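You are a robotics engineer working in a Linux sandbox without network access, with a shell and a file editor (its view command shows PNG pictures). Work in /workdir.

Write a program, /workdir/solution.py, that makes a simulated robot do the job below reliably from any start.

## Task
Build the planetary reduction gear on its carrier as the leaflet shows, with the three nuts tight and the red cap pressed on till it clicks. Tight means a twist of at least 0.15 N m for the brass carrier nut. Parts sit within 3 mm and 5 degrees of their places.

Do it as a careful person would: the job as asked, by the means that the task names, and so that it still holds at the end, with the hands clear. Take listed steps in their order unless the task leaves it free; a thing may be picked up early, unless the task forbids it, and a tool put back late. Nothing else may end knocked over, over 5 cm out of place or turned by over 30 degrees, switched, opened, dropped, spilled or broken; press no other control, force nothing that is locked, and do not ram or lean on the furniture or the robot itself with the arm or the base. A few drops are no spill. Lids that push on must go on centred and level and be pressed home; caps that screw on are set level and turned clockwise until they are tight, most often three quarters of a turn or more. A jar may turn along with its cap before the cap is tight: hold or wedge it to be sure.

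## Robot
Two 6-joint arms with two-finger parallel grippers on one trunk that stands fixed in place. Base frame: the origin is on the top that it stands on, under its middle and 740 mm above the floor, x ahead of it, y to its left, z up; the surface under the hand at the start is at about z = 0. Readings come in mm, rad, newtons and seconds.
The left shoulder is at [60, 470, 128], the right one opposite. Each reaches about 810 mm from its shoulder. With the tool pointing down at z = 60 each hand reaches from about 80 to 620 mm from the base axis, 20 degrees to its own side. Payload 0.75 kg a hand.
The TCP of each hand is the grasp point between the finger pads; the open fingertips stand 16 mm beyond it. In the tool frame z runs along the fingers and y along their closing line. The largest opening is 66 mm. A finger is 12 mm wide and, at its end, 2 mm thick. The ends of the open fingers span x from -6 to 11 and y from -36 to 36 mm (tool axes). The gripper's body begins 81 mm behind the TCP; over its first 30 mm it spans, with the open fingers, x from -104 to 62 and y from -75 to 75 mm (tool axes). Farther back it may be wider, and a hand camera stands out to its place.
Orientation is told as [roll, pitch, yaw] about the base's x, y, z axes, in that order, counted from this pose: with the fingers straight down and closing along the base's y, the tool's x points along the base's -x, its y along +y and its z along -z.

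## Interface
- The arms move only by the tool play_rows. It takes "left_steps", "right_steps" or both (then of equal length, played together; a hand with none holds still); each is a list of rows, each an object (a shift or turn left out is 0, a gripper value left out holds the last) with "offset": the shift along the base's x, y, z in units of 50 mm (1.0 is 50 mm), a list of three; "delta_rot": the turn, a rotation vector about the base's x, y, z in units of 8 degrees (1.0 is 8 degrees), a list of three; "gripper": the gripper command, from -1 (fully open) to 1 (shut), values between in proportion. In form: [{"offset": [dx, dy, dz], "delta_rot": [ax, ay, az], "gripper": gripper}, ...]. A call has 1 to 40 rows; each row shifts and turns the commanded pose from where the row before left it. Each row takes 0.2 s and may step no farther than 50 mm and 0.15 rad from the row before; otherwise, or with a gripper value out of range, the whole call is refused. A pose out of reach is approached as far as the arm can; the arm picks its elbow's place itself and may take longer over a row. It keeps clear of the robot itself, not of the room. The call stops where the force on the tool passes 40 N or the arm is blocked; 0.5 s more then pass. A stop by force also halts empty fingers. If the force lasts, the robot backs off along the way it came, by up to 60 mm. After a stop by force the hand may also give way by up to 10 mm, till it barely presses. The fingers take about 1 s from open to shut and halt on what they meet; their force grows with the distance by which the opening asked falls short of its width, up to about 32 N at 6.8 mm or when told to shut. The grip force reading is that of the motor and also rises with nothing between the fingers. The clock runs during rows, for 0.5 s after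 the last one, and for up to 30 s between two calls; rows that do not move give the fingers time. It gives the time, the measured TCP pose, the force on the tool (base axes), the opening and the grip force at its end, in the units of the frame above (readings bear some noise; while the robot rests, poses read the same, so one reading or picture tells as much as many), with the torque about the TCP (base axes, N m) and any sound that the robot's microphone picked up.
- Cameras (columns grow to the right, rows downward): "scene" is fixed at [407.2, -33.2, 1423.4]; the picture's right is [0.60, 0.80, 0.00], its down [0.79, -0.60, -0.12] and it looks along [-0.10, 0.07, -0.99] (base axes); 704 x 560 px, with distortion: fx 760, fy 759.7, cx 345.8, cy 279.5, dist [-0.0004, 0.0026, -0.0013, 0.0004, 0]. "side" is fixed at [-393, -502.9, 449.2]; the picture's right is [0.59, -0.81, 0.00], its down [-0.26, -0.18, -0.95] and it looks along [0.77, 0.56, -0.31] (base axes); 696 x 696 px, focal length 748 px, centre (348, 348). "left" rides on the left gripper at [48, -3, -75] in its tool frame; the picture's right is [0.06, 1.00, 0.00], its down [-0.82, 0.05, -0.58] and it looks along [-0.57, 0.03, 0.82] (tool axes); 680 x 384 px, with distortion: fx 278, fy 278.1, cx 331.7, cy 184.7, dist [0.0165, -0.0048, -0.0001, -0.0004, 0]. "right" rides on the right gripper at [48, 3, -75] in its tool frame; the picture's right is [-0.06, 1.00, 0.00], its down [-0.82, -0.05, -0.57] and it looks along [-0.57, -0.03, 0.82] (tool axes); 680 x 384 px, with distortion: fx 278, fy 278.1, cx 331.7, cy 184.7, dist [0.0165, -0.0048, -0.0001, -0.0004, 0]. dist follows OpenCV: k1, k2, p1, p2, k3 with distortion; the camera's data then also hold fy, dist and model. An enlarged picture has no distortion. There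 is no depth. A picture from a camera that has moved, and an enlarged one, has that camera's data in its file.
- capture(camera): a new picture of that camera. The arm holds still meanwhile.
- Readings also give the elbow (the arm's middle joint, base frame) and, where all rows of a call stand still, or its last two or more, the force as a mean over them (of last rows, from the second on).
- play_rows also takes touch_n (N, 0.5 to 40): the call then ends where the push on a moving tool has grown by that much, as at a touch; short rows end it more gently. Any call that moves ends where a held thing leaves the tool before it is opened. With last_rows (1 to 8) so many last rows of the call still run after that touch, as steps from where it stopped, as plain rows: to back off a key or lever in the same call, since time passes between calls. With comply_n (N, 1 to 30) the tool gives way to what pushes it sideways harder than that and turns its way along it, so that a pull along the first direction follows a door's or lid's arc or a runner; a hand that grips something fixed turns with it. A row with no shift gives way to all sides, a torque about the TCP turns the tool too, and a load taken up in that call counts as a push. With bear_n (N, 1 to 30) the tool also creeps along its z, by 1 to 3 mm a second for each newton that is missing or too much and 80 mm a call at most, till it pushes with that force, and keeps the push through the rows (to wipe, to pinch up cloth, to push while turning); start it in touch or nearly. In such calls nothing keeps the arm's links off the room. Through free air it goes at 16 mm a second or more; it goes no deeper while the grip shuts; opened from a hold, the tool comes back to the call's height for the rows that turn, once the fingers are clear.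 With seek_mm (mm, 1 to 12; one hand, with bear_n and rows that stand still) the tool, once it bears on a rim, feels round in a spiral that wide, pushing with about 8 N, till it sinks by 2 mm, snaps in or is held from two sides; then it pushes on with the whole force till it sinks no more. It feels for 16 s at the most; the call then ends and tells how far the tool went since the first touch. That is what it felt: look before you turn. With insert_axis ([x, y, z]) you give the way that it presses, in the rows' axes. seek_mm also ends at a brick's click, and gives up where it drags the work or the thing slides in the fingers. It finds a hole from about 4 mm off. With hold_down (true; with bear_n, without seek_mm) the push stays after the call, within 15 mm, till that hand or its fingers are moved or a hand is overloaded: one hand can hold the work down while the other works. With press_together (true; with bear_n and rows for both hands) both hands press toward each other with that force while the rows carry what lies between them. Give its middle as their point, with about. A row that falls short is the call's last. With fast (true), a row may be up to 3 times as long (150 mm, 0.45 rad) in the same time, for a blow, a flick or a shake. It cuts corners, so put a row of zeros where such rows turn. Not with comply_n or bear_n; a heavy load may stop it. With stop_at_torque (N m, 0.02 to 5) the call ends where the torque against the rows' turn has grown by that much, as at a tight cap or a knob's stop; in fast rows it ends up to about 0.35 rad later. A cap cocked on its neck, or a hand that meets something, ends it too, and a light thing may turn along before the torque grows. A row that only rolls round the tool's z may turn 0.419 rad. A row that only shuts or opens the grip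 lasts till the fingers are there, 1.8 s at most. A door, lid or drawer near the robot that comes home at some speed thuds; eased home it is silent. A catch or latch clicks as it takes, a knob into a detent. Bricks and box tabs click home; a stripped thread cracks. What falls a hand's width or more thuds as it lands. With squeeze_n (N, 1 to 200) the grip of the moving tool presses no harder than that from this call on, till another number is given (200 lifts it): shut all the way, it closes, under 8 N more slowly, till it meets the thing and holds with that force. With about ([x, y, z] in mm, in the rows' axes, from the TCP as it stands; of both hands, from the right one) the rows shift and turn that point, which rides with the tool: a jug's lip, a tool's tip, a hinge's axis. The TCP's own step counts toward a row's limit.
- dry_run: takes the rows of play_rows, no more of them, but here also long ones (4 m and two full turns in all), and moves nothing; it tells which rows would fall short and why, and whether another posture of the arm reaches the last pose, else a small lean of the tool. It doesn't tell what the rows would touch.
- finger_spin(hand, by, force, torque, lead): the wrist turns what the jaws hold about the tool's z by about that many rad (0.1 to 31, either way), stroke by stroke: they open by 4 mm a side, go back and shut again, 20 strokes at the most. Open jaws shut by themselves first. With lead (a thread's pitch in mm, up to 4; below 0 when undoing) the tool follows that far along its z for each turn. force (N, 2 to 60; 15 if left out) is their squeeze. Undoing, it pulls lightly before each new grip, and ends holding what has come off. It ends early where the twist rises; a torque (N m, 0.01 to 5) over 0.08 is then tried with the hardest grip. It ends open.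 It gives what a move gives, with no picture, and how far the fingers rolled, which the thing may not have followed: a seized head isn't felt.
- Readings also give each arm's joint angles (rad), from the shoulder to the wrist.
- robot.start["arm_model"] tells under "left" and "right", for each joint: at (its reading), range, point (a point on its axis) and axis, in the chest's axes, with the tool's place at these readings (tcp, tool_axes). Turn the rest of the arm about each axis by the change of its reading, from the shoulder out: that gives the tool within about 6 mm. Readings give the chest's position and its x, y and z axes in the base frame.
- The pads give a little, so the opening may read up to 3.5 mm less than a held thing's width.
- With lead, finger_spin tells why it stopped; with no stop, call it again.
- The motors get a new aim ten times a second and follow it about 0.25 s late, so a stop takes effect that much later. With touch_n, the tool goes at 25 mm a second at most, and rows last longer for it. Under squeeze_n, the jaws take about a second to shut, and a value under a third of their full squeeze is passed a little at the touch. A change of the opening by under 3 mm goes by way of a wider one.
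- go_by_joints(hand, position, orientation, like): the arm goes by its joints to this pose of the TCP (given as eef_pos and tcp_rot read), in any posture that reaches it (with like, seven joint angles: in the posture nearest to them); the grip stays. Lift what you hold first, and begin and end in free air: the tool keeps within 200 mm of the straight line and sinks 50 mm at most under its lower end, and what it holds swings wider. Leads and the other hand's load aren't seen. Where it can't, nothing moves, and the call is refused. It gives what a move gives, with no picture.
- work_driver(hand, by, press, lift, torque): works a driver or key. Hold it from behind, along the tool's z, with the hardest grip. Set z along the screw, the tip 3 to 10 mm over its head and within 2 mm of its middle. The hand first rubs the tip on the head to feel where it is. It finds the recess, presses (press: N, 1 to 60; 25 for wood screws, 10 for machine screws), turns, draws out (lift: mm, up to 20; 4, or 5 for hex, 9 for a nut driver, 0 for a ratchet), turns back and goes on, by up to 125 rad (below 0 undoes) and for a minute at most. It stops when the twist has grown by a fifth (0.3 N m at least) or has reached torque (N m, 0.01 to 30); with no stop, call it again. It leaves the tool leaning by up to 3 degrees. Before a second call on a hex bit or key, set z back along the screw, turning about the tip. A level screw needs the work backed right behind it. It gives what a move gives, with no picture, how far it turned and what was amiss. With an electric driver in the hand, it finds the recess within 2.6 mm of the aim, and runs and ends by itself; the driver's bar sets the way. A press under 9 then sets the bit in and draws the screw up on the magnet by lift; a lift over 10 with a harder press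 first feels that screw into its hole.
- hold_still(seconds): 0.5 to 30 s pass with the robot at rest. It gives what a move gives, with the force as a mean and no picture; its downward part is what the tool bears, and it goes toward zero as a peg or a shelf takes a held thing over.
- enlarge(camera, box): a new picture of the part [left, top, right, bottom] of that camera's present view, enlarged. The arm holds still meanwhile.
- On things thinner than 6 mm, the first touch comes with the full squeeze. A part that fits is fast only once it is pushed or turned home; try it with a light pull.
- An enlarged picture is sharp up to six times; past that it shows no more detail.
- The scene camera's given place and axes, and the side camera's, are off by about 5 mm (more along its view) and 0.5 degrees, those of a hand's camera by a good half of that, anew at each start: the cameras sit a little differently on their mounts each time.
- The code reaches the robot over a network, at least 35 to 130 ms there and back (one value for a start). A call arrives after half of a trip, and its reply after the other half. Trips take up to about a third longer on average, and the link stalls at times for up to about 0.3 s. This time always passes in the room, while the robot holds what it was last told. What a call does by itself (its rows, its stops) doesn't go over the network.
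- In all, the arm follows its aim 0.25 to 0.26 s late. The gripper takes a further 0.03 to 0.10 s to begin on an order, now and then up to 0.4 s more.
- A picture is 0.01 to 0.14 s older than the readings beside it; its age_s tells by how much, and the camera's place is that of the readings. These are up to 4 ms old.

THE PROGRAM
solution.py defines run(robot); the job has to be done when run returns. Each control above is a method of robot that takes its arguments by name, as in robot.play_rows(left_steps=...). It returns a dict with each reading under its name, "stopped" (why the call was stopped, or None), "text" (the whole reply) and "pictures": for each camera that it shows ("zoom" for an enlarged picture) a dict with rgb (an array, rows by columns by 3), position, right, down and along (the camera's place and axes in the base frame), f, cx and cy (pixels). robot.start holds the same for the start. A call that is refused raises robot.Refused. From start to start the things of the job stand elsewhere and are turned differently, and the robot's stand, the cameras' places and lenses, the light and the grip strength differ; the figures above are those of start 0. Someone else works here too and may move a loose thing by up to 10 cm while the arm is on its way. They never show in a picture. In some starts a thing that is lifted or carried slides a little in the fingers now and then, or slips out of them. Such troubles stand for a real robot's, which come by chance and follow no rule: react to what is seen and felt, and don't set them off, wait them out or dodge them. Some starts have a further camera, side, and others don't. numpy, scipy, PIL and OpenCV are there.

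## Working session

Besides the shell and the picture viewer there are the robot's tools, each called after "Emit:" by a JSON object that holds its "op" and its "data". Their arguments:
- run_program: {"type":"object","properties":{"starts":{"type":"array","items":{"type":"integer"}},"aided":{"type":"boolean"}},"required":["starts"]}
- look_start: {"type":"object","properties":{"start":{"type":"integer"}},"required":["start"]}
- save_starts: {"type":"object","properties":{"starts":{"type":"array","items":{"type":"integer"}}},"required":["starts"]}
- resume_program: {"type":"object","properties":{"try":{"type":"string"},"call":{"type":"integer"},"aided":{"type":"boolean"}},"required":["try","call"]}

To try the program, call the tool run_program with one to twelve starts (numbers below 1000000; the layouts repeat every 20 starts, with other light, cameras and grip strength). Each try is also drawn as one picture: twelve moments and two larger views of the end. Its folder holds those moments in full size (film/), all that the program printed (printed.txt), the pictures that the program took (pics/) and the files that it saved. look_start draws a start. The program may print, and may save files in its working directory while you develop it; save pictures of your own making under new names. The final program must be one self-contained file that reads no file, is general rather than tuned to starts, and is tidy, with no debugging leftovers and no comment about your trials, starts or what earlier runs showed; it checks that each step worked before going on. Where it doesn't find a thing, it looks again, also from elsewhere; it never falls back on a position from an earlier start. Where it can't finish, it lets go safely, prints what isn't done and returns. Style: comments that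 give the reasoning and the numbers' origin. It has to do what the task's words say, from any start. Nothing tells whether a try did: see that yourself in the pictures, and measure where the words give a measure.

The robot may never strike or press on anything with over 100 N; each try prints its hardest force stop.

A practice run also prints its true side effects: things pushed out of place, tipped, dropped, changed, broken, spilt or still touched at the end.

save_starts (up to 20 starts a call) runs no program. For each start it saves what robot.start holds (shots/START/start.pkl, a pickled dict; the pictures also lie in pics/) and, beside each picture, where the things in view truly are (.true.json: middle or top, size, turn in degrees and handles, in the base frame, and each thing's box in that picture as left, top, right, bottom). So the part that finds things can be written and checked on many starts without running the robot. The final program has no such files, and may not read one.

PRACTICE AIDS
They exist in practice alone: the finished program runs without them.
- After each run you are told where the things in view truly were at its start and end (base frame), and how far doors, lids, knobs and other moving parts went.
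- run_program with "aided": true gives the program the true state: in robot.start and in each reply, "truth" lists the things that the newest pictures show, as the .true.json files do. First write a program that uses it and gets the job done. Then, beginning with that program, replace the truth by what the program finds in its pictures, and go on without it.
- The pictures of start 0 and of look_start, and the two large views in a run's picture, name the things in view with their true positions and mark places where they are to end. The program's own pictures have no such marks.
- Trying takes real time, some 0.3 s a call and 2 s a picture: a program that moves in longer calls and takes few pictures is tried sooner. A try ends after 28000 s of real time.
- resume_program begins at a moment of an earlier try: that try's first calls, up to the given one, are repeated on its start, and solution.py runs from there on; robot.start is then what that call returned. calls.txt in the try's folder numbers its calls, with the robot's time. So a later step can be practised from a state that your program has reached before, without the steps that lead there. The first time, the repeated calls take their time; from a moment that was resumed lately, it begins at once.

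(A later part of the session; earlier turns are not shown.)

```bash
cd /workdir; cat src/i_work.py
```

```text
# --------------------------------------------------------------------------------------------
# Handwork: taking, setting down, fitting, tightening and pressing, each with its check
# --------------------------------------------------------------------------------------------

def on_axis(view, kind, T, height=0.2, tilt=0.005):
    """Fits a part that sits on a pin, stud or shaft at about T."""
    doubt = spread((0.6, 0.6, height), (tilt, tilt, 0.1))
    fits = [view.fit(kind.shape, inv(view.T) @ spun, doubt, 5 + 30 * tilt) for spun in spins(kind, T)]
    return Sighting(kind, view, max(fits, key=lambda fit: fit.score))


def look_at_carrier(bench, arm, centre, size):
    """A picture that is placed by the carrier in it, and what takes the true frame to the arm's own.
    The gears that show in it are measured anew, as fitting one part may turn the others."""
    view = look(arm, centre, size)
    hide(view, bench, arm, CARRIER)
    fit = view.fit(CARRIER, inv(view.T) @ bench.carrier, spread(0.6, 0.0015), 4)
    drift = view.T @ fit.T @ inv(bench.carrier) if fit.score > 0.3 else np.eye(4)
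    DEV.note('  carrier', 'v%d' % view.n, fit.score, fit.share, step_between(bench.carrier, view.T @ fit.T) * (1, 1, 1, 57, 57, 57)); DEV.mark(view, 'carrier', view.T @ fit.T, '%.2f' % fit.score)  #dev
    view.T = inv(drift) @ view.T
    DEV.anchor(view)  #dev
    for gear in bench.seated(SUN, PLANET) if not bench.seated(ANNULUS) else []:
        hide(view, bench, arm, gear)
        seen = on_axis(view, gear.kind, gear.T)
        DEV.note('  gear', gear.kind.name, seen.score, seen.share, step_between(gear.T, seen.T) * (1, 1, 1, 57, 57, 57))  #dev
        if seen.score > 0.45 and seen.share > 0.3:
            gear.T = pose((*seen.T[:2, 3], gear.T[2, 3]), about_z(heading(seen.T[:, 0])))
            DEV.mark(view, gear.kind.name, gear.T)  #dev
    hide(view, bench, arm)
    return view, drift


def held_fit(view, arm):
    """The best account of the part in the fingers, and its merit. It may have slid or swung between
    them, but not across them; what matches far from its last place is more likely the background."""
    kind, fits = arm.held, []
    for swing in (0, 0.25, -0.25, 0.5, -0.5):
        from_tips = pose(R=about_y(swing)) @ pose(-TIP) @ arm.hold
        doubt = spread((2.5, 1, 2.5), (0.03, 0.1, 0.03), from_tips) + spread(0, (0, 0, 0.1))
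        spun = spins(kind, inv(arm.mount) @ pose(TIP) @ from_tips, True)
        slides = [(*view.slide(kind.shape, T, 7 * view.f / T[2, 3], 3), T) for T in spun]
        starts = [shifted(view, T, shift) for _, shift, T in sorted(slides, key=lambda slide: -slide[0])[:3]]
        for T in [view.fit(kind.shape, T, doubt, 8).T for T in starts] + [spun[len(spun) // 2]]:
            fit = view.fit(kind.shape, T, doubt, 4)
            shift = apply(arm.mount @ fit.T, kind.middle) - apply(pose(TIP) @ from_tips, kind.middle)
            fits.append((fit.quality - 0.2 * abs(swing) - 0.012 * np.linalg.norm(shift * (1, 2.5, 1)), fit))
        merit, fit = max(fits, key=lambda found: found[0])
        if merit > 0.5:
            break
    return merit, fit


def check_hold(bench, arm):
    """Measures how the part sits in the fingers."""
    kind = arm.held
    if not arm.has_it:
        raise Setback(f'the {kind.name} is not in the fingers')
    view = look(arm, apply(arm.tool() @ arm.hold, kind.middle), 26 + max(2 * kind.radius, kind.height))
    hide(view, bench)
    if kind is CAP:
        view.keep_red()
    merit, fit = held_fit(view, arm)
    DEV.note('  hold', 'v%d' % view.n, kind.name, fit.score, fit.weakest, merit, step_between(arm.hold, arm.mount @ fit.T) * (1, 1, 1, 57, 57, 57)); DEV.mark(view, kind.name, view.T @ fit.T, 'hold %.2f' % fit.score)  #dev
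    if merit > 0.18:
        arm.hold = arm.mount @ fit.T


def pick_up(bench, part, arm, G, hold):
    """Takes a loose part, if a last look finds it much as it was planned."""
    kind = part.kind
    with bench.trying(G):
        bench.travel(arm, lookout(bench, part, G), WIDEST)
    view = look(arm, part.middle, 40 + max(2 * kind.radius, kind.height))
    bench.parts.remove(part)
    hide(view, bench)
    seen = identify(bench, view, [kind], part.middle, expected=part.T)
    if seen is None or seen.quality < 0.55:
        seen = identify(bench, view, [kind] + rivals(kind), part.middle, expected=part.T)
    if seen is None or seen.kind is not kind or bench.is_mirage(seen):
        bench.lost.append((kind, part.middle))
        raise Setback(f'the {kind.name} is no longer where it was')
    part = bench.enter(kind, seen.T)

    def change(other, other_hold):
        step, alike = step_between(G, other), other_hold[:3, 2] @ hold[:3, 2] > 0.995
        near = np.linalg.norm(step[3:]) < 0.45 and np.linalg.norm(step[:3]) < 25
        return 8 * step[3:] @ step[3:] if alike and near else np.inf

    _, grasp = best_grasp(bench, [part], [arm], change)
    if grasp is None:
        raise Setback(f'the {kind.name} lies otherwise than it seemed')
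    G, hold, opening = grasp[2:]
    DEV.note('grasp', arm.side, kind.name, _, opening, 'tilt', math.acos(-G[2, 2]) / DEG, 'slant', math.atan2(hold[0, 2], -hold[2, 2]) / DEG, arm.solve(G))  #dev
    above = moved(G, upward(G) * (arm.tool()[2, 3] - G[2, 3] - 5) / upward(G)[2])
    with bench.trying(G):
        arm.move(above, 15, opening=opening)
        arm.move(moved(G, 8 * upward(G)), 12)
        if bench.floor_under(part) is None:
            arm.settle(G, 1.2, 2)
        else:  # only touch puts the fingertips low enough
            arm.settle(moved(G, 4 * Z), 1.2, 2)
            arm.move(moved(G, -2.5 * Z), 4, free=False)
        arm.grip(0)
        DEV.note('  shut', arm.width, arm.miss(G))  #dev
        if arm.width < 3:
            bench.misses.append(part)
        if not -6 < arm.width - kind.span(hold) < 4:
            raise Setback(f'the fingers did not close on the {kind.name}')
    bench.parts.remove(part)
    if kind in PEGGED and abs(part.T[2, 3] - PEG_TOP) < 3:
        bench.pegs.append(Ring(part.T, 0, 0.72 * kind.radius, BOARD_TOP - PEG_TOP, 0))
    # Closing centres the part between the fingers, whatever the arm's own error is.
    error = inv(arm.tool()) @ G
    arm.held, arm.hold = kind, moved(error, -apply(error, TIP)[1] * Y) @ hold
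    arm.bear(kind.weight)
    arm.move(moved(arm.tool(), 16 * upward(G)), 8)


def let_go(bench, arm, opening=None):
    """Opens the fingers, no wider than they have to, and rises clear."""
    arm.relax()
    arm.grip(opening or (arm.held.span(arm.hold) if arm.held else arm.width) + 6)
    arm.held = None
    rise(bench, arm)


def rise(bench, arm):
    G = arm.tool()
    top = raised(G, DISC_TOP + 54 if bench.over_carrier(G[:3, 3], 25) else 54)
    if top[2, 3] > G[2, 3] + 1:
        arm.move(moved(G, (top[2, 3] - G[2, 3]) / upward(G)[2] * upward(G)), 12)


def set_down(bench, arm, T, level):
    """Leaves the part on a clear spot, for another grasp or the other hand."""
    kind = arm.held
    G, lift = placing(kind, T, arm.hold, level + 0.5)
    with bench.trying(G):
        bench.travel(arm, moved(G, (lift + 14) * Z))
        check_hold(bench, arm)
        axis = arm.tool()[:3, :3] @ arm.hold[:3, 2]
        T = pose(T[:3, 3], align(axis, T[:3, 2]) @ arm.tool()[:3, :3] @ arm.hold[:3, :3])
        planned, (G, lift) = G, placing(kind, T, arm.hold, level + 0.5)
        if np.linalg.norm(step_between(planned, G)[3:]) > 0.2:
            raise Setback(f'the {kind.name} has swung in the fingers')
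        arm.move(moved(G, (lift + 5) * Z), 8)
        arm.move(moved(G, (lift or -1.2) * Z), 4, free=False)
        DEV.note('set down', arm.side, T[:3, 3], T[:3, 2], lift, arm.miss(G))  #dev
        if arm.miss(G)[2] > lift + 3 + 0.3 * kind.weight:
            raise Setback(f'something is under the {kind.name}')
    bench.enter(kind, moved(T, arm.miss(G) * (1, 1, 0)))
    let_go(bench, arm)


def wiggle(arm, G, size):
    """Two small circles, with a twist to and fro that lets teeth and holes find each other."""
    T, path = G @ arm.hold, []
    for angle in np.linspace(0, 4 * np.pi, 17)[1:]:
        reach = size * min(angle / np.pi, (4 * np.pi - angle) / 1.5, 1)
        twist = 1.3 * reach / arm.held.radius * math.sin(1.5 * angle) * (arm.held in (PLANET, ANNULUS, COVER))
        path.append(arm.solve(moved(T, polar(reach, angle)) @ pose(R=about_z(twist)) @ inv(arm.hold)))
    arm.follow(path, free=False)


def lower(arm, G, catches, lift):
    """Lets the part down in stages that end just past each place where it may catch. The arm
    gives by 1 mm to the newton, so a part that catches is only touched. Tells whether it got down."""
    end = lift or -1.2
    stages = [height - 3.5 for height in catches]
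    stages += list(np.linspace(stages[-1], end, int((stages[-1] - end) / 12) + 2)[1:])
    for stage in stages:
        for size in (0, 2, 3, 4):
            if size:
                wiggle(arm, moved(G, (arm.miss(G)[2] - 3.5) * Z), size)
            arm.move(moved(G, stage * Z), 5, free=False)
            DEV.note('  stage', stage, size, arm.miss(moved(G, stage * Z)))  #dev
            if arm.miss(G)[2] < max(stage, 0) + 2:
                break
        else:
            return False
    return True


def insert(bench, arm, seat, T):
    """Brings the part in the hand into its seat and lets go."""
    kind, catch = seat.kind, seat.catches[0]
    planned = T @ inv(arm.hold)
    hover = catch + (22 if kind is PIN else 11)  # nearer, the hole behind a pin would pass for its end
    bench.travel(arm, moved(planned, hover * Z))
    for listener in bench.arms:
        listener.heard = ''
    DEV.note('insert', arm.side, kind.name, 'tilt', math.acos(-planned[2, 2]) / DEG, arm.q, arm.miss(moved(planned, hover * Z)))  #dev
    for _ in range(3):
        check_hold(bench, arm)
        _, drift = look_at_carrier(bench, arm, (bench.carrier[:3, 3] + T[:3, 3]) / 2 + 20 * Z, 120)
        T = min(seat.poses(bench), key=lambda other: np.linalg.norm(step_between(planned @ arm.hold, other)[3:]))
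        G, lift = placing(kind, drift @ T, arm.hold, seat.floor)
        if np.linalg.norm(step_between(planned, G)[3:]) > 0.25 or not np.isfinite(arm.strain(G)):
            raise Setback(f'the {kind.name} has turned in the fingers')
        arm.settle(moved(G, (catch + 3.5) * Z), 0.7)
        home = lower(arm, G, seat.catches, lift)
        if home and kind in (SUN, PLANET, ANNULUS, COVER):  # these can tip in the fingers if they catch
            check_hold(bench, arm)
            off = step_between(drift @ T, arm.tool() @ arm.hold)
            home = off[2] + np.hypot(*off[3:5]) * kind.radius / 2 < 3.5
            DEV.note('  home', home, off * (1, 1, 1, 57, 57, 57))  #dev
        if home:
            return T
        arm.move(moved(G, hover * Z), 6)
    bench.spurned.append(planned)
    raise Setback(f'the {kind.name} does not go into its place')


def over_seat(bench, arm, seat, T):
    """What a picture shows of a part that should be at T, or has stuck above it."""
    kind = seat.kind
    view, _ = look_at_carrier(bench, arm, apply(T, kind.middle), 80 + 1.3 * kind.radius)
    if kind is CAP:
        view.keep_red()
    found = [on_axis(view, kind, T, 2, 0.03)]
    if found[0].score < 0.55:
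        found += [on_axis(view, kind, moved(T, height * Z), 2, 0.12) for height in np.arange(3, seat.catches[0] + 5, 4)]
    seen = max(found, key=lambda s: s.score - 0.12 * (s is not found[0]))
    DEV.note('confirm', 'v%d' % view.n, kind.name, seen.score, seen.share, len(found), step_between(T, seen.T) * (1, 1, 1, 57, 57, 57)); DEV.mark(view, kind.name, seen.T, 'seated %.2f' % seen.score)  #dev
    return seen


def confirm(bench, arm, seat, T):
    """Enters a part that has left the fingers over its seat: as seated only if it is seen to be.
    A doubt is settled by a second look from another side."""
    def stuck(seen):
        off = step_between(T, seen.T)
        return off[2] > 3 or np.hypot(*off[3:5]) > (10 if kind is CAP else 6) * DEG  # the press rights a cap

    kind, seen = seat.kind, over_seat(bench, arm, seat, T)
    if seen.score < 0.45 or stuck(seen):
        yaw = heading(arm.tool()[:3, :3] @ -X)
        aside = vantage(bench, bench.fitter, seen.middle, 170, (yaw + 1.5, yaw - 1.5, yaw + 3))
        if aside is not None:
            part = bench.enter(kind, seen.T)
            bench.travel(bench.fitter, aside, WIDEST)
            bench.parts.remove(part)
            seen = max(seen, over_seat(bench, bench.fitter, seat, T), key=lambda s: s.score)
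    if seen.score < 0.33:
        bench.lost.append((kind, T[:3, 3]))
        raise Setback(f'the {kind.name} is not in its place')
    if stuck(seen):
        bench.enter(kind, seen.T)
        raise Setback(f'the {kind.name} has stuck on its way down')
    seen = on_axis(seen.view, kind, T)
    return bench.enter(kind, pose((*seen.T[:2, 3], T[2, 3]), about_z(heading(seen.T[:, 0]))), seat)


def shut_pose(bench, point, part):
    """The easiest pose that has the shut fingertips at a point, pointing down."""
    arm, solids = bench.fitter, bench.solids(without=part)
    poses = [pose(point - R @ TIP, R) for R in (about_z(k * 30 * DEG) @ DOWN for k in range(12))]
    return min(poses, key=lambda G: effort(bench, arm, G) + crowding(solids, G, 0) + abs(arm.solve(G)[5] - arm.q[5]))


def view_gears(bench):
    """A free view of the whole gear train."""
    centre = bench.carrier[:3, 3] + 20 * Z
    T = vantage(bench, bench.fitter, centre, 190, (0, -0.8, 0.8))
    if T is None:
        raise Setback('the gears cannot be seen from above')
    bench.travel(bench.fitter, T, WIDEST)
    return look_at_carrier(bench, bench.fitter, centre, 150)[0]


CENTRED = 1.6  # mm: about half of what the task allows


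def centre_annulus(bench, annulus):
    """It has play enough to end nearly 3 mm off its place. The shut fingers push it back."""
    arm, place = bench.fitter, Ring(bench.carrier, 0, ANNULUS.radius, 0, 19.5)
    for give in (1, 1.8, 2.6):  # the arm gives way before the annulus slides
        offset = (annulus.middle - bench.carrier[:3, 3]) * (1, 1, 0)
        DEV.note('  annulus off', offset)  #dev
        if np.linalg.norm(offset) < CENTRED:
            return
        G = shut_pose(bench, bench.carrier[:3, 3] + 79 * unit(offset) + 14 * Z, annulus)
        gap = place.distance(apply(G, finger_points(0, (0, 3, 5)))).min()
        bench.travel(arm, moved(G, 25 * Z))
        arm.grip(0)
        arm.move(G, 8)
        arm.move(moved(G, -(gap + give) * unit(offset)), 3, free=False)
        DEV.note('  pushed', gap, give, arm.miss(moved(G, -gap * unit(offset))))  #dev
        arm.move(G, 6, free=False)
        rise(bench, arm)
        view = view_gears(bench)
        hide(view, bench, but=annulus)
        seen = on_axis(view, ANNULUS, moved(annulus.T, -offset / 2))
        DEV.note('  annulus', 'v%d' % seen.view.n, seen.score, seen.share); DEV.mark(seen.view, 'annulus', seen.T)  #dev
        if seen.score > 0.45:
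            annulus.T = pose((*seen.T[:2, 3], annulus.T[2, 3]), about_z(heading(seen.T[:, 0])))


LEAD = 1.25 / (2 * np.pi)  # of the studs' thread, in mm to the rad
NUT_SEAT = 28.5            # the cover's top face, over the disc
TWIST = 0.22               # N m: well over the 0.15 that is asked, and less than makes the fingers walk off
NUT_OPENING = 33.0         # the fingers turn back clear of the nut, and of the shaft beside it
WRIST = 2.75               # how far the last joint is turned either way; it ends at 3.05


def stroke(arm, T, motion, *arguments):
    """Turns the nut at T by a motion of the arm. Gives its new pose, and whether the twist rose."""
    start, met = arm.q[5], False
    try:
        motion(*arguments, stop_at_torque=TWIST)
    except Setback as setback:
        met = 'torque' in str(setback)
        if not met:
            raise
    turned = arm.q[5] - start
    DEV.note('  stroke', T[2, 3] - DISC_TOP, turned, met, arm.reply[arm.side + '_wrist_torque'], arm.width, arm.miss(T))  #dev
    return pose(T[:3, 3] - turned * LEAD * Z, about_z(-turned) @ T[:3, :3]), met


def start_thread(arm, T):
    """A first turn with a light push, while the nut is still held level. Gives its new pose."""
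    T = pose(T[:3, 3], about_z(heading((arm.tool() @ arm.hold)[:, 0])))
    with contextlib.suppress(Setback):  # it may have caught all the same, so it must not be lifted
        arm.bear(-2)
        arm.follow([arm.q], free=False)
        T, _ = stroke(arm, T, arm.roll, WRIST - arm.q[5], 0)
    return T


def take_nut(arm, nut, point, spin):
    """Sets the open fingers round a nut, with this point of the tool on its axis and the wrist near
    spin. Their tips stay 3 mm over the cover's hub."""
    turns = [about_z(heading(nut.T[:, 0]) + k * 60 * DEG) @ DOWN for k in range(6)]
    G = min((pose(nut.T[:3, 3] + 12.5 * Z - R @ point, R) for R in turns), key=lambda G: abs(arm.solve(G)[5] - spin))
    if abs(arm.solve(G)[5] - arm.q[5]) > 0.05 or arm.width < NUT_OPENING - 3:
        arm.roll(arm.solve(G)[5] - arm.q[5], NUT_OPENING)
    if np.linalg.norm(arm.miss(G) * (1, 1, 0.6)) > 1.2:
        arm.settle(G, 1.3, 2)


def see_nut(bench, arm, nut):
    """Measures a nut on its stud. Counting the turns tells its height better, unless it has slipped."""
    view = look(arm, nut.middle, 48)
    hide(view, bench, but=nut)
    for height in nut.T[2, 3], *(DISC_TOP + np.linspace(NUT_SEAT, THREAD_START, 4)):
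        seen = on_axis(view, NUT, pose((*nut.T[:2, 3], height), nut.T[:3, :3]), 1, 0.01)
        DEV.note('  nut', 'v%d' % view.n, seen.score, apply(inv(bench.carrier), seen.T[:3, 3]), nut.T[2, 3] - DISC_TOP); DEV.mark(view, 'nut', seen.T, '%.2f' % seen.score)  #dev
        if seen.score > 0.5:
            slipped = abs(seen.T[2, 3] - nut.T[2, 3]) > 0.9
            nut.T = pose((*seen.T[:2, 3], (seen if slipped else nut).T[2, 3]), about_z(heading(seen.T[:, 0])))
            return


def tighten(bench, nut):
    """Spins a nut down by the wrist alone till it nears the cover, then twists it slowly. It is
    tight when it sits on the cover and a fresh grip meets the full twist almost at once."""
    arm, seat, met = bench.fitter, DISC_TOP + NUT_SEAT, False
    if np.linalg.norm(arm.miss(nut.T)[:2]) > 5:
        above = [raised(pose(nut.T[:3, 3], about_z(yaw) @ DOWN), DISC_TOP + 62) for yaw in range(6)]
        bench.travel(arm, min(above, key=lambda G: abs(arm.solve(G)[5])), NUT_OPENING)
    for _ in range(20):
        free = (nut.T[2, 3] - seat - 0.2) / LEAD
        if free > 1 and not met:
            take_nut(arm, nut, TIP * Z, 0.35 - WRIST)
            nut.T, met = stroke(arm, nut.T, arm.roll, min(free, WRIST - arm.q[5]), 0)
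            continue
        arm.relax()
        take_nut(arm, nut, TIP, min(arm.q[5], 0.5))
        see_nut(bench, arm, nut)
        if nut.T[2, 3] > DISC_TOP + THREAD_START - 1.5:
            nut.seat = None
            raise Setback('the nut has not caught on the thread')
        met = False
        if nut.T[2, 3] < seat + 1.3:
            take_nut(arm, nut, TIP, arm.q[5])
            arm.grip(0)
            if arm.width < NUT.width - 6:
                nut.seat = None
                raise Setback('the nut is not on its stud')
            start = arm.q[5]
            nut.T, met = stroke(arm, nut.T, arm.twist, 1.6)
            nut.T[2, 3] = max(nut.T[2, 3], seat)
            if met and arm.q[5] - start < 0.7:
                return let_go(bench, arm, NUT_OPENING)
    raise Setback('the nut does not get tight')


def press_home(bench, cap):
    """Presses on the cap with shut fingers, a little harder each time, till it clicks."""
    arm, G = bench.fitter, shut_pose(bench, apply(cap.T, CAP.height * Z), cap)
    bench.travel(arm, moved(G, 14 * Z))
    arm.grip(0)
    arm.settle(moved(G, 3 * Z), 1.5, 2)
    arm.move(moved(G, -1.5 * Z), 4, free=False)
    touch = arm.solve(G)
    for force in (8, 14, 19, 24, 29):  # it clicks at about 14 N
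        arm.bear(-force)
        arm.follow([touch] * 2, free=False)
        DEV.note('  press', force, arm.miss(G), arm.reply[arm.side + '_contact_force'], arm.heard)  #dev
        if clicked(bench):
            break
    arm.relax()
    rise(bench, arm)
    if not clicked(bench):
        cap.seat = None
        raise Setback('the cap has not clicked')


def clicked(bench):
    return any(sound in arm.heard for arm in bench.arms for sound in ('snap', 'click'))
```

```bash
cd /workdir; cat src/j_job.py src/d_arm.py
```

```text
# --------------------------------------------------------------------------------------------
# The job, step by step as on the leaflet
# --------------------------------------------------------------------------------------------

def recover(bench):
    """After a setback: gets the hand clear, and finds what has fallen or been moved."""
    arm = bench.active
    if arm.held and not arm.has_it:
        bench.lost.append((arm.held, apply(arm.tool(), TIP)))
        arm.held = None
    if arm.held:
        arm.bear(arm.held.weight)
        rise(bench, arm)
    else:
        let_go(bench, arm)
    while bench.lost and not arm.held:
        kind, near = bench.lost.pop()
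        search(bench, kind, near)


def persist(bench, step, *arguments, tries=6):
    """Does a step, and after each setback tries it again."""
    for attempt in range(tries):
        try:
            if attempt:
                recover(bench)
            return step(bench, *arguments)
        except (Setback, ValueError, cv2.error) as setback:  # a fit that breaks down may work on a new picture
            print(f'Setback: {setback}')
            if not isinstance(setback, Setback): import traceback; DEV.note('BUG', traceback.format_exc())  #dev
            DEV.note('SETBACK', setback)  #dev
            last = setback
    raise Trouble(last)


def fit_part(bench, seat):
    """Brings a part to its seat, by way of as many spots as it needs."""
    kind, arm = seat.kind, bench.active
    for _ in range(6):
        if not arm.held:
            if not any(part.kind is kind and not part.seat for part in bench.parts):
                search(bench, kind)
            part, arm, G, hold = plan(bench, seat)
            pick_up(bench, part, arm, G, hold)
        _, put = best_put(bench, arm, seat, arm.hold, clear_spots(bench, arm, kind))
        if put is None:
            raise Trouble(f'there is nowhere to put the {kind.name}')
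        T, level = put
        if level is not None:
            set_down(bench, arm, T, level)
            continue
        try:
            T = insert(bench, arm, seat, T)
        except Setback:
            # A part that slips out right over its seat may well have slid home.
            if arm.has_it or np.linalg.norm(((arm.tool() @ arm.hold) - T)[:2, 3]) > 5:
                raise
            arm.held = None
        else:
            if kind is NUT:
                T = start_thread(arm, T)
        let_go(bench, arm, NUT_OPENING if kind is NUT else None)
        return confirm(bench, arm, seat, T)
    raise Setback(f'the {kind.name} cannot be turned upright')


def do_step(bench, seat):
    """One part of the leaflet, from wherever an earlier try has left it."""
    part = next((part for part in bench.parts if part.seat is seat), None) or fit_part(bench, seat)
    if seat.kind is ANNULUS:
        centre_annulus(bench, part)
    if seat.kind is NUT:
        tighten(bench, part)
    if seat.kind is CAP and not clicked(bench):
        press_home(bench, part)


def check_kit(bench):
    find_leaflet(bench)
    take_stock(bench, tiles(bench))
    for kind in bench.missing():
        if kind is not SOCKET:
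            search(bench, kind)
            break


def build(bench, done):
    for seat in LEAFLET[len(done):]:
        DEV.step(bench, done)  #dev
        if seat.kind is ANNULUS:  # it has to meet all three planets at once
            persist(bench, view_gears)
        persist(bench, do_step, seat, tries=10)
        done.append(seat)


def clear_hands(bench):
    """Puts down whatever is still held, and takes both arms out of the way."""
    arm = bench.active
    if arm.held:
        seat = Seat(arm.held, (0, 0, 0), 0, ())
        _, put = best_put(bench, arm, seat, arm.hold, clear_spots(bench, arm, arm.held), False)
        if put:
            set_down(bench, arm, *put)
    for arm in bench.arms:
        bench.park(arm)


def run(robot):
    robot = DEV.begin(robot)  #dev
    bench, done = Bench([Arm(robot, side) for side in ('left', 'right')]), []
    try:
        persist(bench, get_bearings, tries=2)
        persist(bench, check_kit, tries=3)
        build(bench, done)
        print('The gear is built: the three nuts are tight and the cap has clicked.')
    except Trouble as trouble:
        print(f'Stopped: {trouble}. Not done: ' + ', '.join(seat.kind.name for seat in LEAFLET[len(done):]))
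    try:
        persist(bench, clear_hands, tries=3)
    except Trouble as trouble:
        print(f'The hands are not clear: {trouble}')
    DEV.end()  #dev


# --------------------------------------------------------------------------------------------
# An arm: its true pose from its readings, and moves that allow for its soft, sticky joints
# --------------------------------------------------------------------------------------------

DOWN = np.diag([-1.0, 1.0, -1.0])  # the tool's axes at roll = pitch = yaw = 0
TIP = np.array([3.4, 0.0, 16.0])   # the middle between the fingertips, in the tool's axes
WIDEST = 66.0
STIFFNESS = np.array([60, 200, 170, 20, 35, 10])  # N m per rad, from the joints' give under load


def grip_row(opening):
    return {'gripper': float(np.clip(1 - 2 * opening / WIDEST, -1, 1))}


def move_row(A, B, parts=1):
    """One of so many equal rows that lead from pose A to pose B."""
    return {'offset': list((B[:3, 3] - A[:3, 3]) / parts / 50),
            'delta_rot': list(turn_vector(B[:3, :3] @ A[:3, :3].T) / parts / (8 * DEG))}


class Arm:
    """Joints are counted as: heading, upper arm from upright, elbow bend, roll, pitch, spin."""

    def __init__(self, robot, side):
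        self.robot, self.side = robot, side
        start = robot.start
        model = start['arm_model'][side]
        shoulder, elbow, wrist = np.array(model['point'])[[1, 3, 5]]
        self.shoulder = shoulder + start['chest position']
        self.lengths = np.linalg.norm([elbow - shoulder, wrist - elbow, model['tcp'] - wrist], axis=1)
        crook = math.acos(unit(elbow - shoulder)[2]) - model['at'][1]  # the upper arm isn't straight
        self.limits = np.array(model['range'])[[0, 1, 3, 4, 5, 6]] + np.outer([0, crook, -crook, 0, 0, 0], [1, 1])
        # The robot keeps the hand out of this space, give or take 10 mm, as dry runs tell.
        self.shunned = Ring(pose(self.shoulder * (1, 1, 0)), 0, 117, -50, 75)
        self.heard = ''
        self.take_in(start)
        self.drawn_mount = inv(self.frames(self.q)[0]) @ camera_pose(start['pictures'][side])
        self.errors = np.zeros(15)  # six joint zeros, the give of three joints, the camera's seat
        # Command less reading, per joint (mrad): friction, friction under load, sag, a constant.
        # These are typical values; the arm learns its own as it moves. The first six numbers of
        # the doubt are for the commanded pose itself, which the robot doesn't tell.
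        self.lag = np.array([[4.7, 1, 5, 2.5, 1.5, 5.5], [0, 12, 1.5, 0, 1, 0],
                             [0, -16, -12, -8, -4, 0], [0, 0, 0, 0, 0, 0]]) / 1000
        self.doubt = np.diag(np.r_[np.zeros(6), np.repeat([1.5, 2.5, 7, 2], 6) / 1000] ** 2)
        self.load = 0.0                    # what pulls the hand down (N); below 0 it presses
        self.held, self.hold = None, None  # the kind of part in the hand, and its pose in the tool's axes
        self.lose_aim()

    def frames(self, q):
        """The tool's pose, and each joint's axis and a point on it."""
        waist = about_z(q[0])
        upper = waist @ about_y(q[1])
        fore = upper @ about_y(q[2])
        rolled = fore @ about_z(q[3])
        tool = rolled @ about_y(q[4]) @ about_z(q[5])
        elbow = self.shoulder + self.lengths[0] * upper[:, 2]
        wrist = elbow + self.lengths[1] * fore[:, 2]
        return (pose(wrist + self.lengths[2] * tool[:, 2], tool),
                np.array([Z, waist[:, 1], waist[:, 1], fore[:, 2], rolled[:, 1], tool[:, 2]]),
                np.array([self.shoulder, self.shoulder, elbow, wrist, wrist, wrist]))

    def angles(self, T):
        """The joints, elbow up, that put the tool at T or stretch toward it."""
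        a, b, c = self.lengths
        x, y, z = T[:3, 3] - c * T[:3, 2] - self.shoulder
        out = math.hypot(x, y)
        bend = math.acos(min(1.0, max(-1.0, (out * out + z * z - a * a - b * b) / (2 * a * b))))
        upper = math.atan2(out, z) - math.atan2(b * math.sin(bend), a + b * math.cos(bend))
        W = (about_z(math.atan2(y, x)) @ about_y(upper + bend)).T @ T[:3, :3]
        return np.array([math.atan2(y, x), upper, bend, math.atan2(W[1, 2], W[0, 2]),
                         math.acos(min(1.0, max(-1.0, W[2, 2]))), math.atan2(W[2, 1], -W[2, 0])])

    def weights(self, q):
        """The arm's own weight on each joint, as a share of about the most that it gets."""
        fore = math.sin(q[1] + q[2])
        hand = fore * math.cos(q[4]) + math.cos(q[1] + q[2]) * math.sin(q[4]) * math.cos(q[3])
        return np.array([0, 0.55 * math.sin(q[1]) + 0.55 * fore + 0.15 * hand, fore + 0.3 * hand,
                         -fore * math.sin(q[4]) * math.sin(q[3]),
                         math.cos(q[1] + q[2]) * math.sin(q[4]) + fore * math.cos(q[4]) * math.cos(q[3]), 0])

    def true_angles(self, q):
        give = np.zeros(6)
        give[[1, 2, 4]] = self.errors[6:9]
        return q + self.errors[:6] + give * self.weights(q)

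    def tool(self, q=None):
        """Where the tool truly is."""
        return self.frames(self.true_angles(self.q if q is None else q))[0]

    def solve(self, T):
        """The readings at which the tool is truly at T."""
        true = q = self.angles(T)
        for _ in range(3):
            q = q + true - self.true_angles(q)
        return q

    def slack(self, q):
        """How far (rad) q keeps from the joints' ends, from a straight elbow or wrist, and from
        poking the elbow out to the side, where a wall may be."""
        outward = np.sign(self.shoulder[1]) * math.sin(q[0]) * math.sin(q[1])
        return min((q - self.limits[:, 0]).min(), (self.limits[:, 1] - q).min(), q[2] - 0.35, q[4] - 0.2,
                   2.0 - abs(q[3]), 2 * (0.25 - outward))

    def near_base(self, point):
        return math.hypot(*(point - self.shoulder)[:2]) < 240

    def strain(self, T):
        """A cost that grows as the arm nears the end of its reach, where it is soft and inexact, or its own base."""
        q = self.solve(T)
        slack = self.slack(q)
        if self.near_base(T[:3, 3]):
            room = self.shunned.distance(apply(self.frames(q)[0], hand_points(WIDEST))).min()
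            slack = min(slack, (room + 10) / 50)
        return np.inf if slack < 0.02 else 1.5 * math.exp(-slack / 0.2)

    @property
    def mount(self):
        return nudged(self.drawn_mount, self.errors[9:])

    @property
    def has_it(self):
        """Whether the fingers are shut on something as wide as what they took; the pads give by 3.5 mm."""
        return self.held is not None and -6 < self.width - self.held.span(self.hold) < 4

    def take_in(self, reply):
        self.reply = reply
        R = Rotation.from_euler('xyz', reply[self.side + '_tcp_rot']).as_matrix() @ DOWN
        self.q = self.angles(pose(reply[self.side + '_eef_pos'], R))
        self.width = reply[self.side + '_grip_width']
        self.heard += str(reply.get('heard', ''))

    def rates(self, q):
        """How the tool moves, in its own axes, with each joint."""
        T, axes, points = self.frames(q)
        return np.vstack([(np.cross(axes, T[:3, 3] - points) @ T[:3, :3]).T, (axes @ T[:3, :3]).T])

    def causes(self, q, lean):
        weights = self.weights(q)
        return np.array([lean, lean * np.abs(weights), weights, np.ones(6)])

    def command(self, q, lean):
        aim = q + (self.lag * self.causes(q, lean)).sum(0)
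        if self.load:
            T, axes, points = self.frames(q)
            aim += self.load * np.cross(axes, T[:3, 3] - points)[:, 2] / 1000 / STIFFNESS
        return aim

    def learn(self, slid):
        """A Kalman step from the joints that slid to rest in free air."""
        T = self.frames(self.aim)[0]
        joints = np.linalg.inv(self.rates(self.aim))
        joints[:, :3] = joints[:, :3] @ T[:3, :3].T
        H = np.hstack([-joints] + [np.diag(row) for row in self.causes(self.q, self.lean)])[slid]
        # The motors' aim wanders by some mrad in the tool's turn, far less in its place.
        noise = (joints * np.repeat([0.3, 0.0035], 3) ** 2) @ joints.T + 0.0012 ** 2 * np.eye(6)
        noise, surprise = noise[np.ix_(slid, slid)], (self.aim - self.command(self.q, self.lean))[slid]
        self.unsure(0.15, 0.0005)
        excess = surprise @ np.linalg.solve(H @ self.doubt @ H.T + noise, surprise) / 40
        if excess > 1:  # something was touched, or the command has jumped: that isn't friction
            self.unsure(3 * math.sqrt(excess), 0.01 * math.sqrt(excess))
            DEV.note('  surprise', excess, surprise * 1000)  #dev
        gain = self.doubt @ H.T @ np.linalg.inv(H @ self.doubt @ H.T + noise)
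        change = gain @ surprise
        self.doubt -= gain @ H @ self.doubt
        self.lag += change[6:].reshape(4, 6)
        self.aim = self.angles(pose(T[:3, 3] + change[:3], T[:3, :3] @ turn(change[3:6])))

    def unsure(self, shift, angle):
        self.doubt[:6, :6] += np.diag(np.repeat([shift, angle], 3) ** 2)

    def bear(self, load):
        self.unsure(0.4 * abs(load - self.load), 0)
        self.load = load

    def lose_aim(self):
        """The robot has set its command by itself, to about where the arm is."""
        self.lean = np.zeros(6)
        self.aim = self.command(self.q, self.lean)
        self.unsure(8, 0.02)

    def play(self, rows, **options):
        try:
            self.take_in(self.robot.play_rows(**{self.side + '_steps': rows}, **options))
        except self.robot.Refused as refusal:
            raise Setback(f'a move was refused: {refusal}') from refusal
        if self.reply['stopped']:
            self.lose_aim()
            raise Setback(self.reply['stopped'])
        if 'out of reach' in self.reply['text']:
            self.lose_aim()
            self.unsure(15, 0.05)
            raise Shortfall(f'the {self.side} arm fell short')

    def send(self, aims, opening=None, **options):
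        """Plays joint commands as rows."""
        poses, rows = [self.frames(aim)[0] for aim in (self.aim, *aims)], []
        for A, B in zip(poses, poses[1:]):
            step = step_between(A, B)
            parts = int(max(np.linalg.norm(step[:3]) / 49, np.linalg.norm(step[3:]) / 0.148)) + 1
            rows += [move_row(A, B, parts)] * parts
        if opening is not None:
            rows[0] = dict(rows[0], **grip_row(opening))
        for first in range(0, len(rows), 40):
            self.play(rows[first:first + 40], **options)
        self.aim = aims[-1]

    def would_follow(self, path):
        """Asks the robot whether it would go through these joint readings."""
        poses = [self.frames(aim)[0] for aim in (self.aim, *(self.command(q, np.zeros(6)) for q in path))]
        rows = [dict(move_row(A, B), **grip_row(WIDEST)) for A, B in zip(poses, poses[1:])]
        try:
            return 'fall short' not in self.robot.dry_run(**{self.side + '_steps': rows})['text']
        except self.robot.Refused:
            return False

    def leg(self, start, end, straight, speed):
        """Joint readings, one a row, that ease from start to end; speed is in mm a row."""
        A, B = self.tool(start), self.tool(end)
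        step = step_between(A, B)
        turned = max(np.linalg.norm(step[3:]), np.abs(end - start).max())
        rows = max(np.linalg.norm(step[:3]) / speed, turned / min(0.135, speed / 200))
        pace = np.minimum(np.arange(1, int(rows) + 4), 3.0)
        pace = np.minimum(pace, pace[::-1] - 0.5)
        shares = np.cumsum(pace) / pace.sum()
        if straight:
            return [self.solve(nudged(A, share * step)) for share in shares[:-1]] + [end]
        return [start + share * (end - start) for share in shares]

    def follow(self, path, free=True, opening=None):
        """Leads each joint by its friction in the way that it has to go. free: nothing is touched."""
        aims, last, run = [], self.q, np.zeros(6)
        for q in path:
            step = q - last
            lean = np.where(np.abs(step) > 1e-5, np.sign(step), self.lean)
            run = np.where(lean == self.lean, run, 0) + np.abs(step)
            self.lean, last = lean, q
            aims.append(self.command(q, lean))
        self.send(aims + aims[-1:], opening)
        if free:
            self.learn(run > 0.008)

    def move(self, T, speed=30.0, straight=True, **options):
        self.follow(self.leg(self.q, self.solve(T), straight, speed), **options)

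    def miss(self, T):
        return self.tool()[:3, 3] - T[:3, 3]

    def settle(self, T, tolerance, tries=3):
        """Brings the tool to T within the tolerance (mm). Joints stick in small corrections, so
        each new try takes a run-up from above and from one side."""
        self.move(T, 8)
        run_up = self.solve(moved(T, 6 * Z + 4 * unit(np.cross(Z, T[:3, 3] - self.shoulder))))
        goal = T
        for _ in range(tries):
            DEV.note('  settle', self.miss(T))  #dev
            if np.linalg.norm(self.miss(T) * (1, 1, 0.4)) < tolerance:
                return
            goal = moved(goal, -0.4 * self.miss(T))  # about that share of a miss repeats itself
            self.follow(self.leg(self.q, run_up, True, 8)[1:] + self.leg(run_up, self.solve(goal), True, 8))
        DEV.note('  settle', self.miss(T), 'gave up')  #dev
        if np.linalg.norm(self.miss(T) * (1, 1, 0.5)) > 3.5:
            raise Setback('the hand did not get to its place')

    def relax(self):
        """Takes away any push that the hand has on what it touches."""
        self.bear(0)
        self.follow([self.q], free=False)

    def grip(self, opening):
        self.send([self.aim], opening)

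    def roll(self, angle, opening, **options):
        """Sets the fingers, then turns the last joint alone, as fast as it may go."""
        count = int(abs(angle) / 0.41) + 1
        row = {'delta_rot': list(self.frames(self.aim)[0][:3, 2] * angle / count / (8 * DEG))}
        self.play([grip_row(opening)] + [row] * count, **options)
        self.aim = self.aim + (0, 0, 0, 0, 0, angle)
        self.lean[5] = np.sign(angle)

    def twist(self, angle, **options):
        """Turns the tool slowly about the middle of its pads, where they bear evenly."""
        T = self.frames(self.aim)[0] @ pose(TIP)
        angles = np.linspace(0, angle, int(angle / 0.1) + 2)
        self.send([self.angles(T @ pose(R=about_z(a)) @ pose(-TIP)) for a in (*angles[1:], angle, angle)], **options)
```

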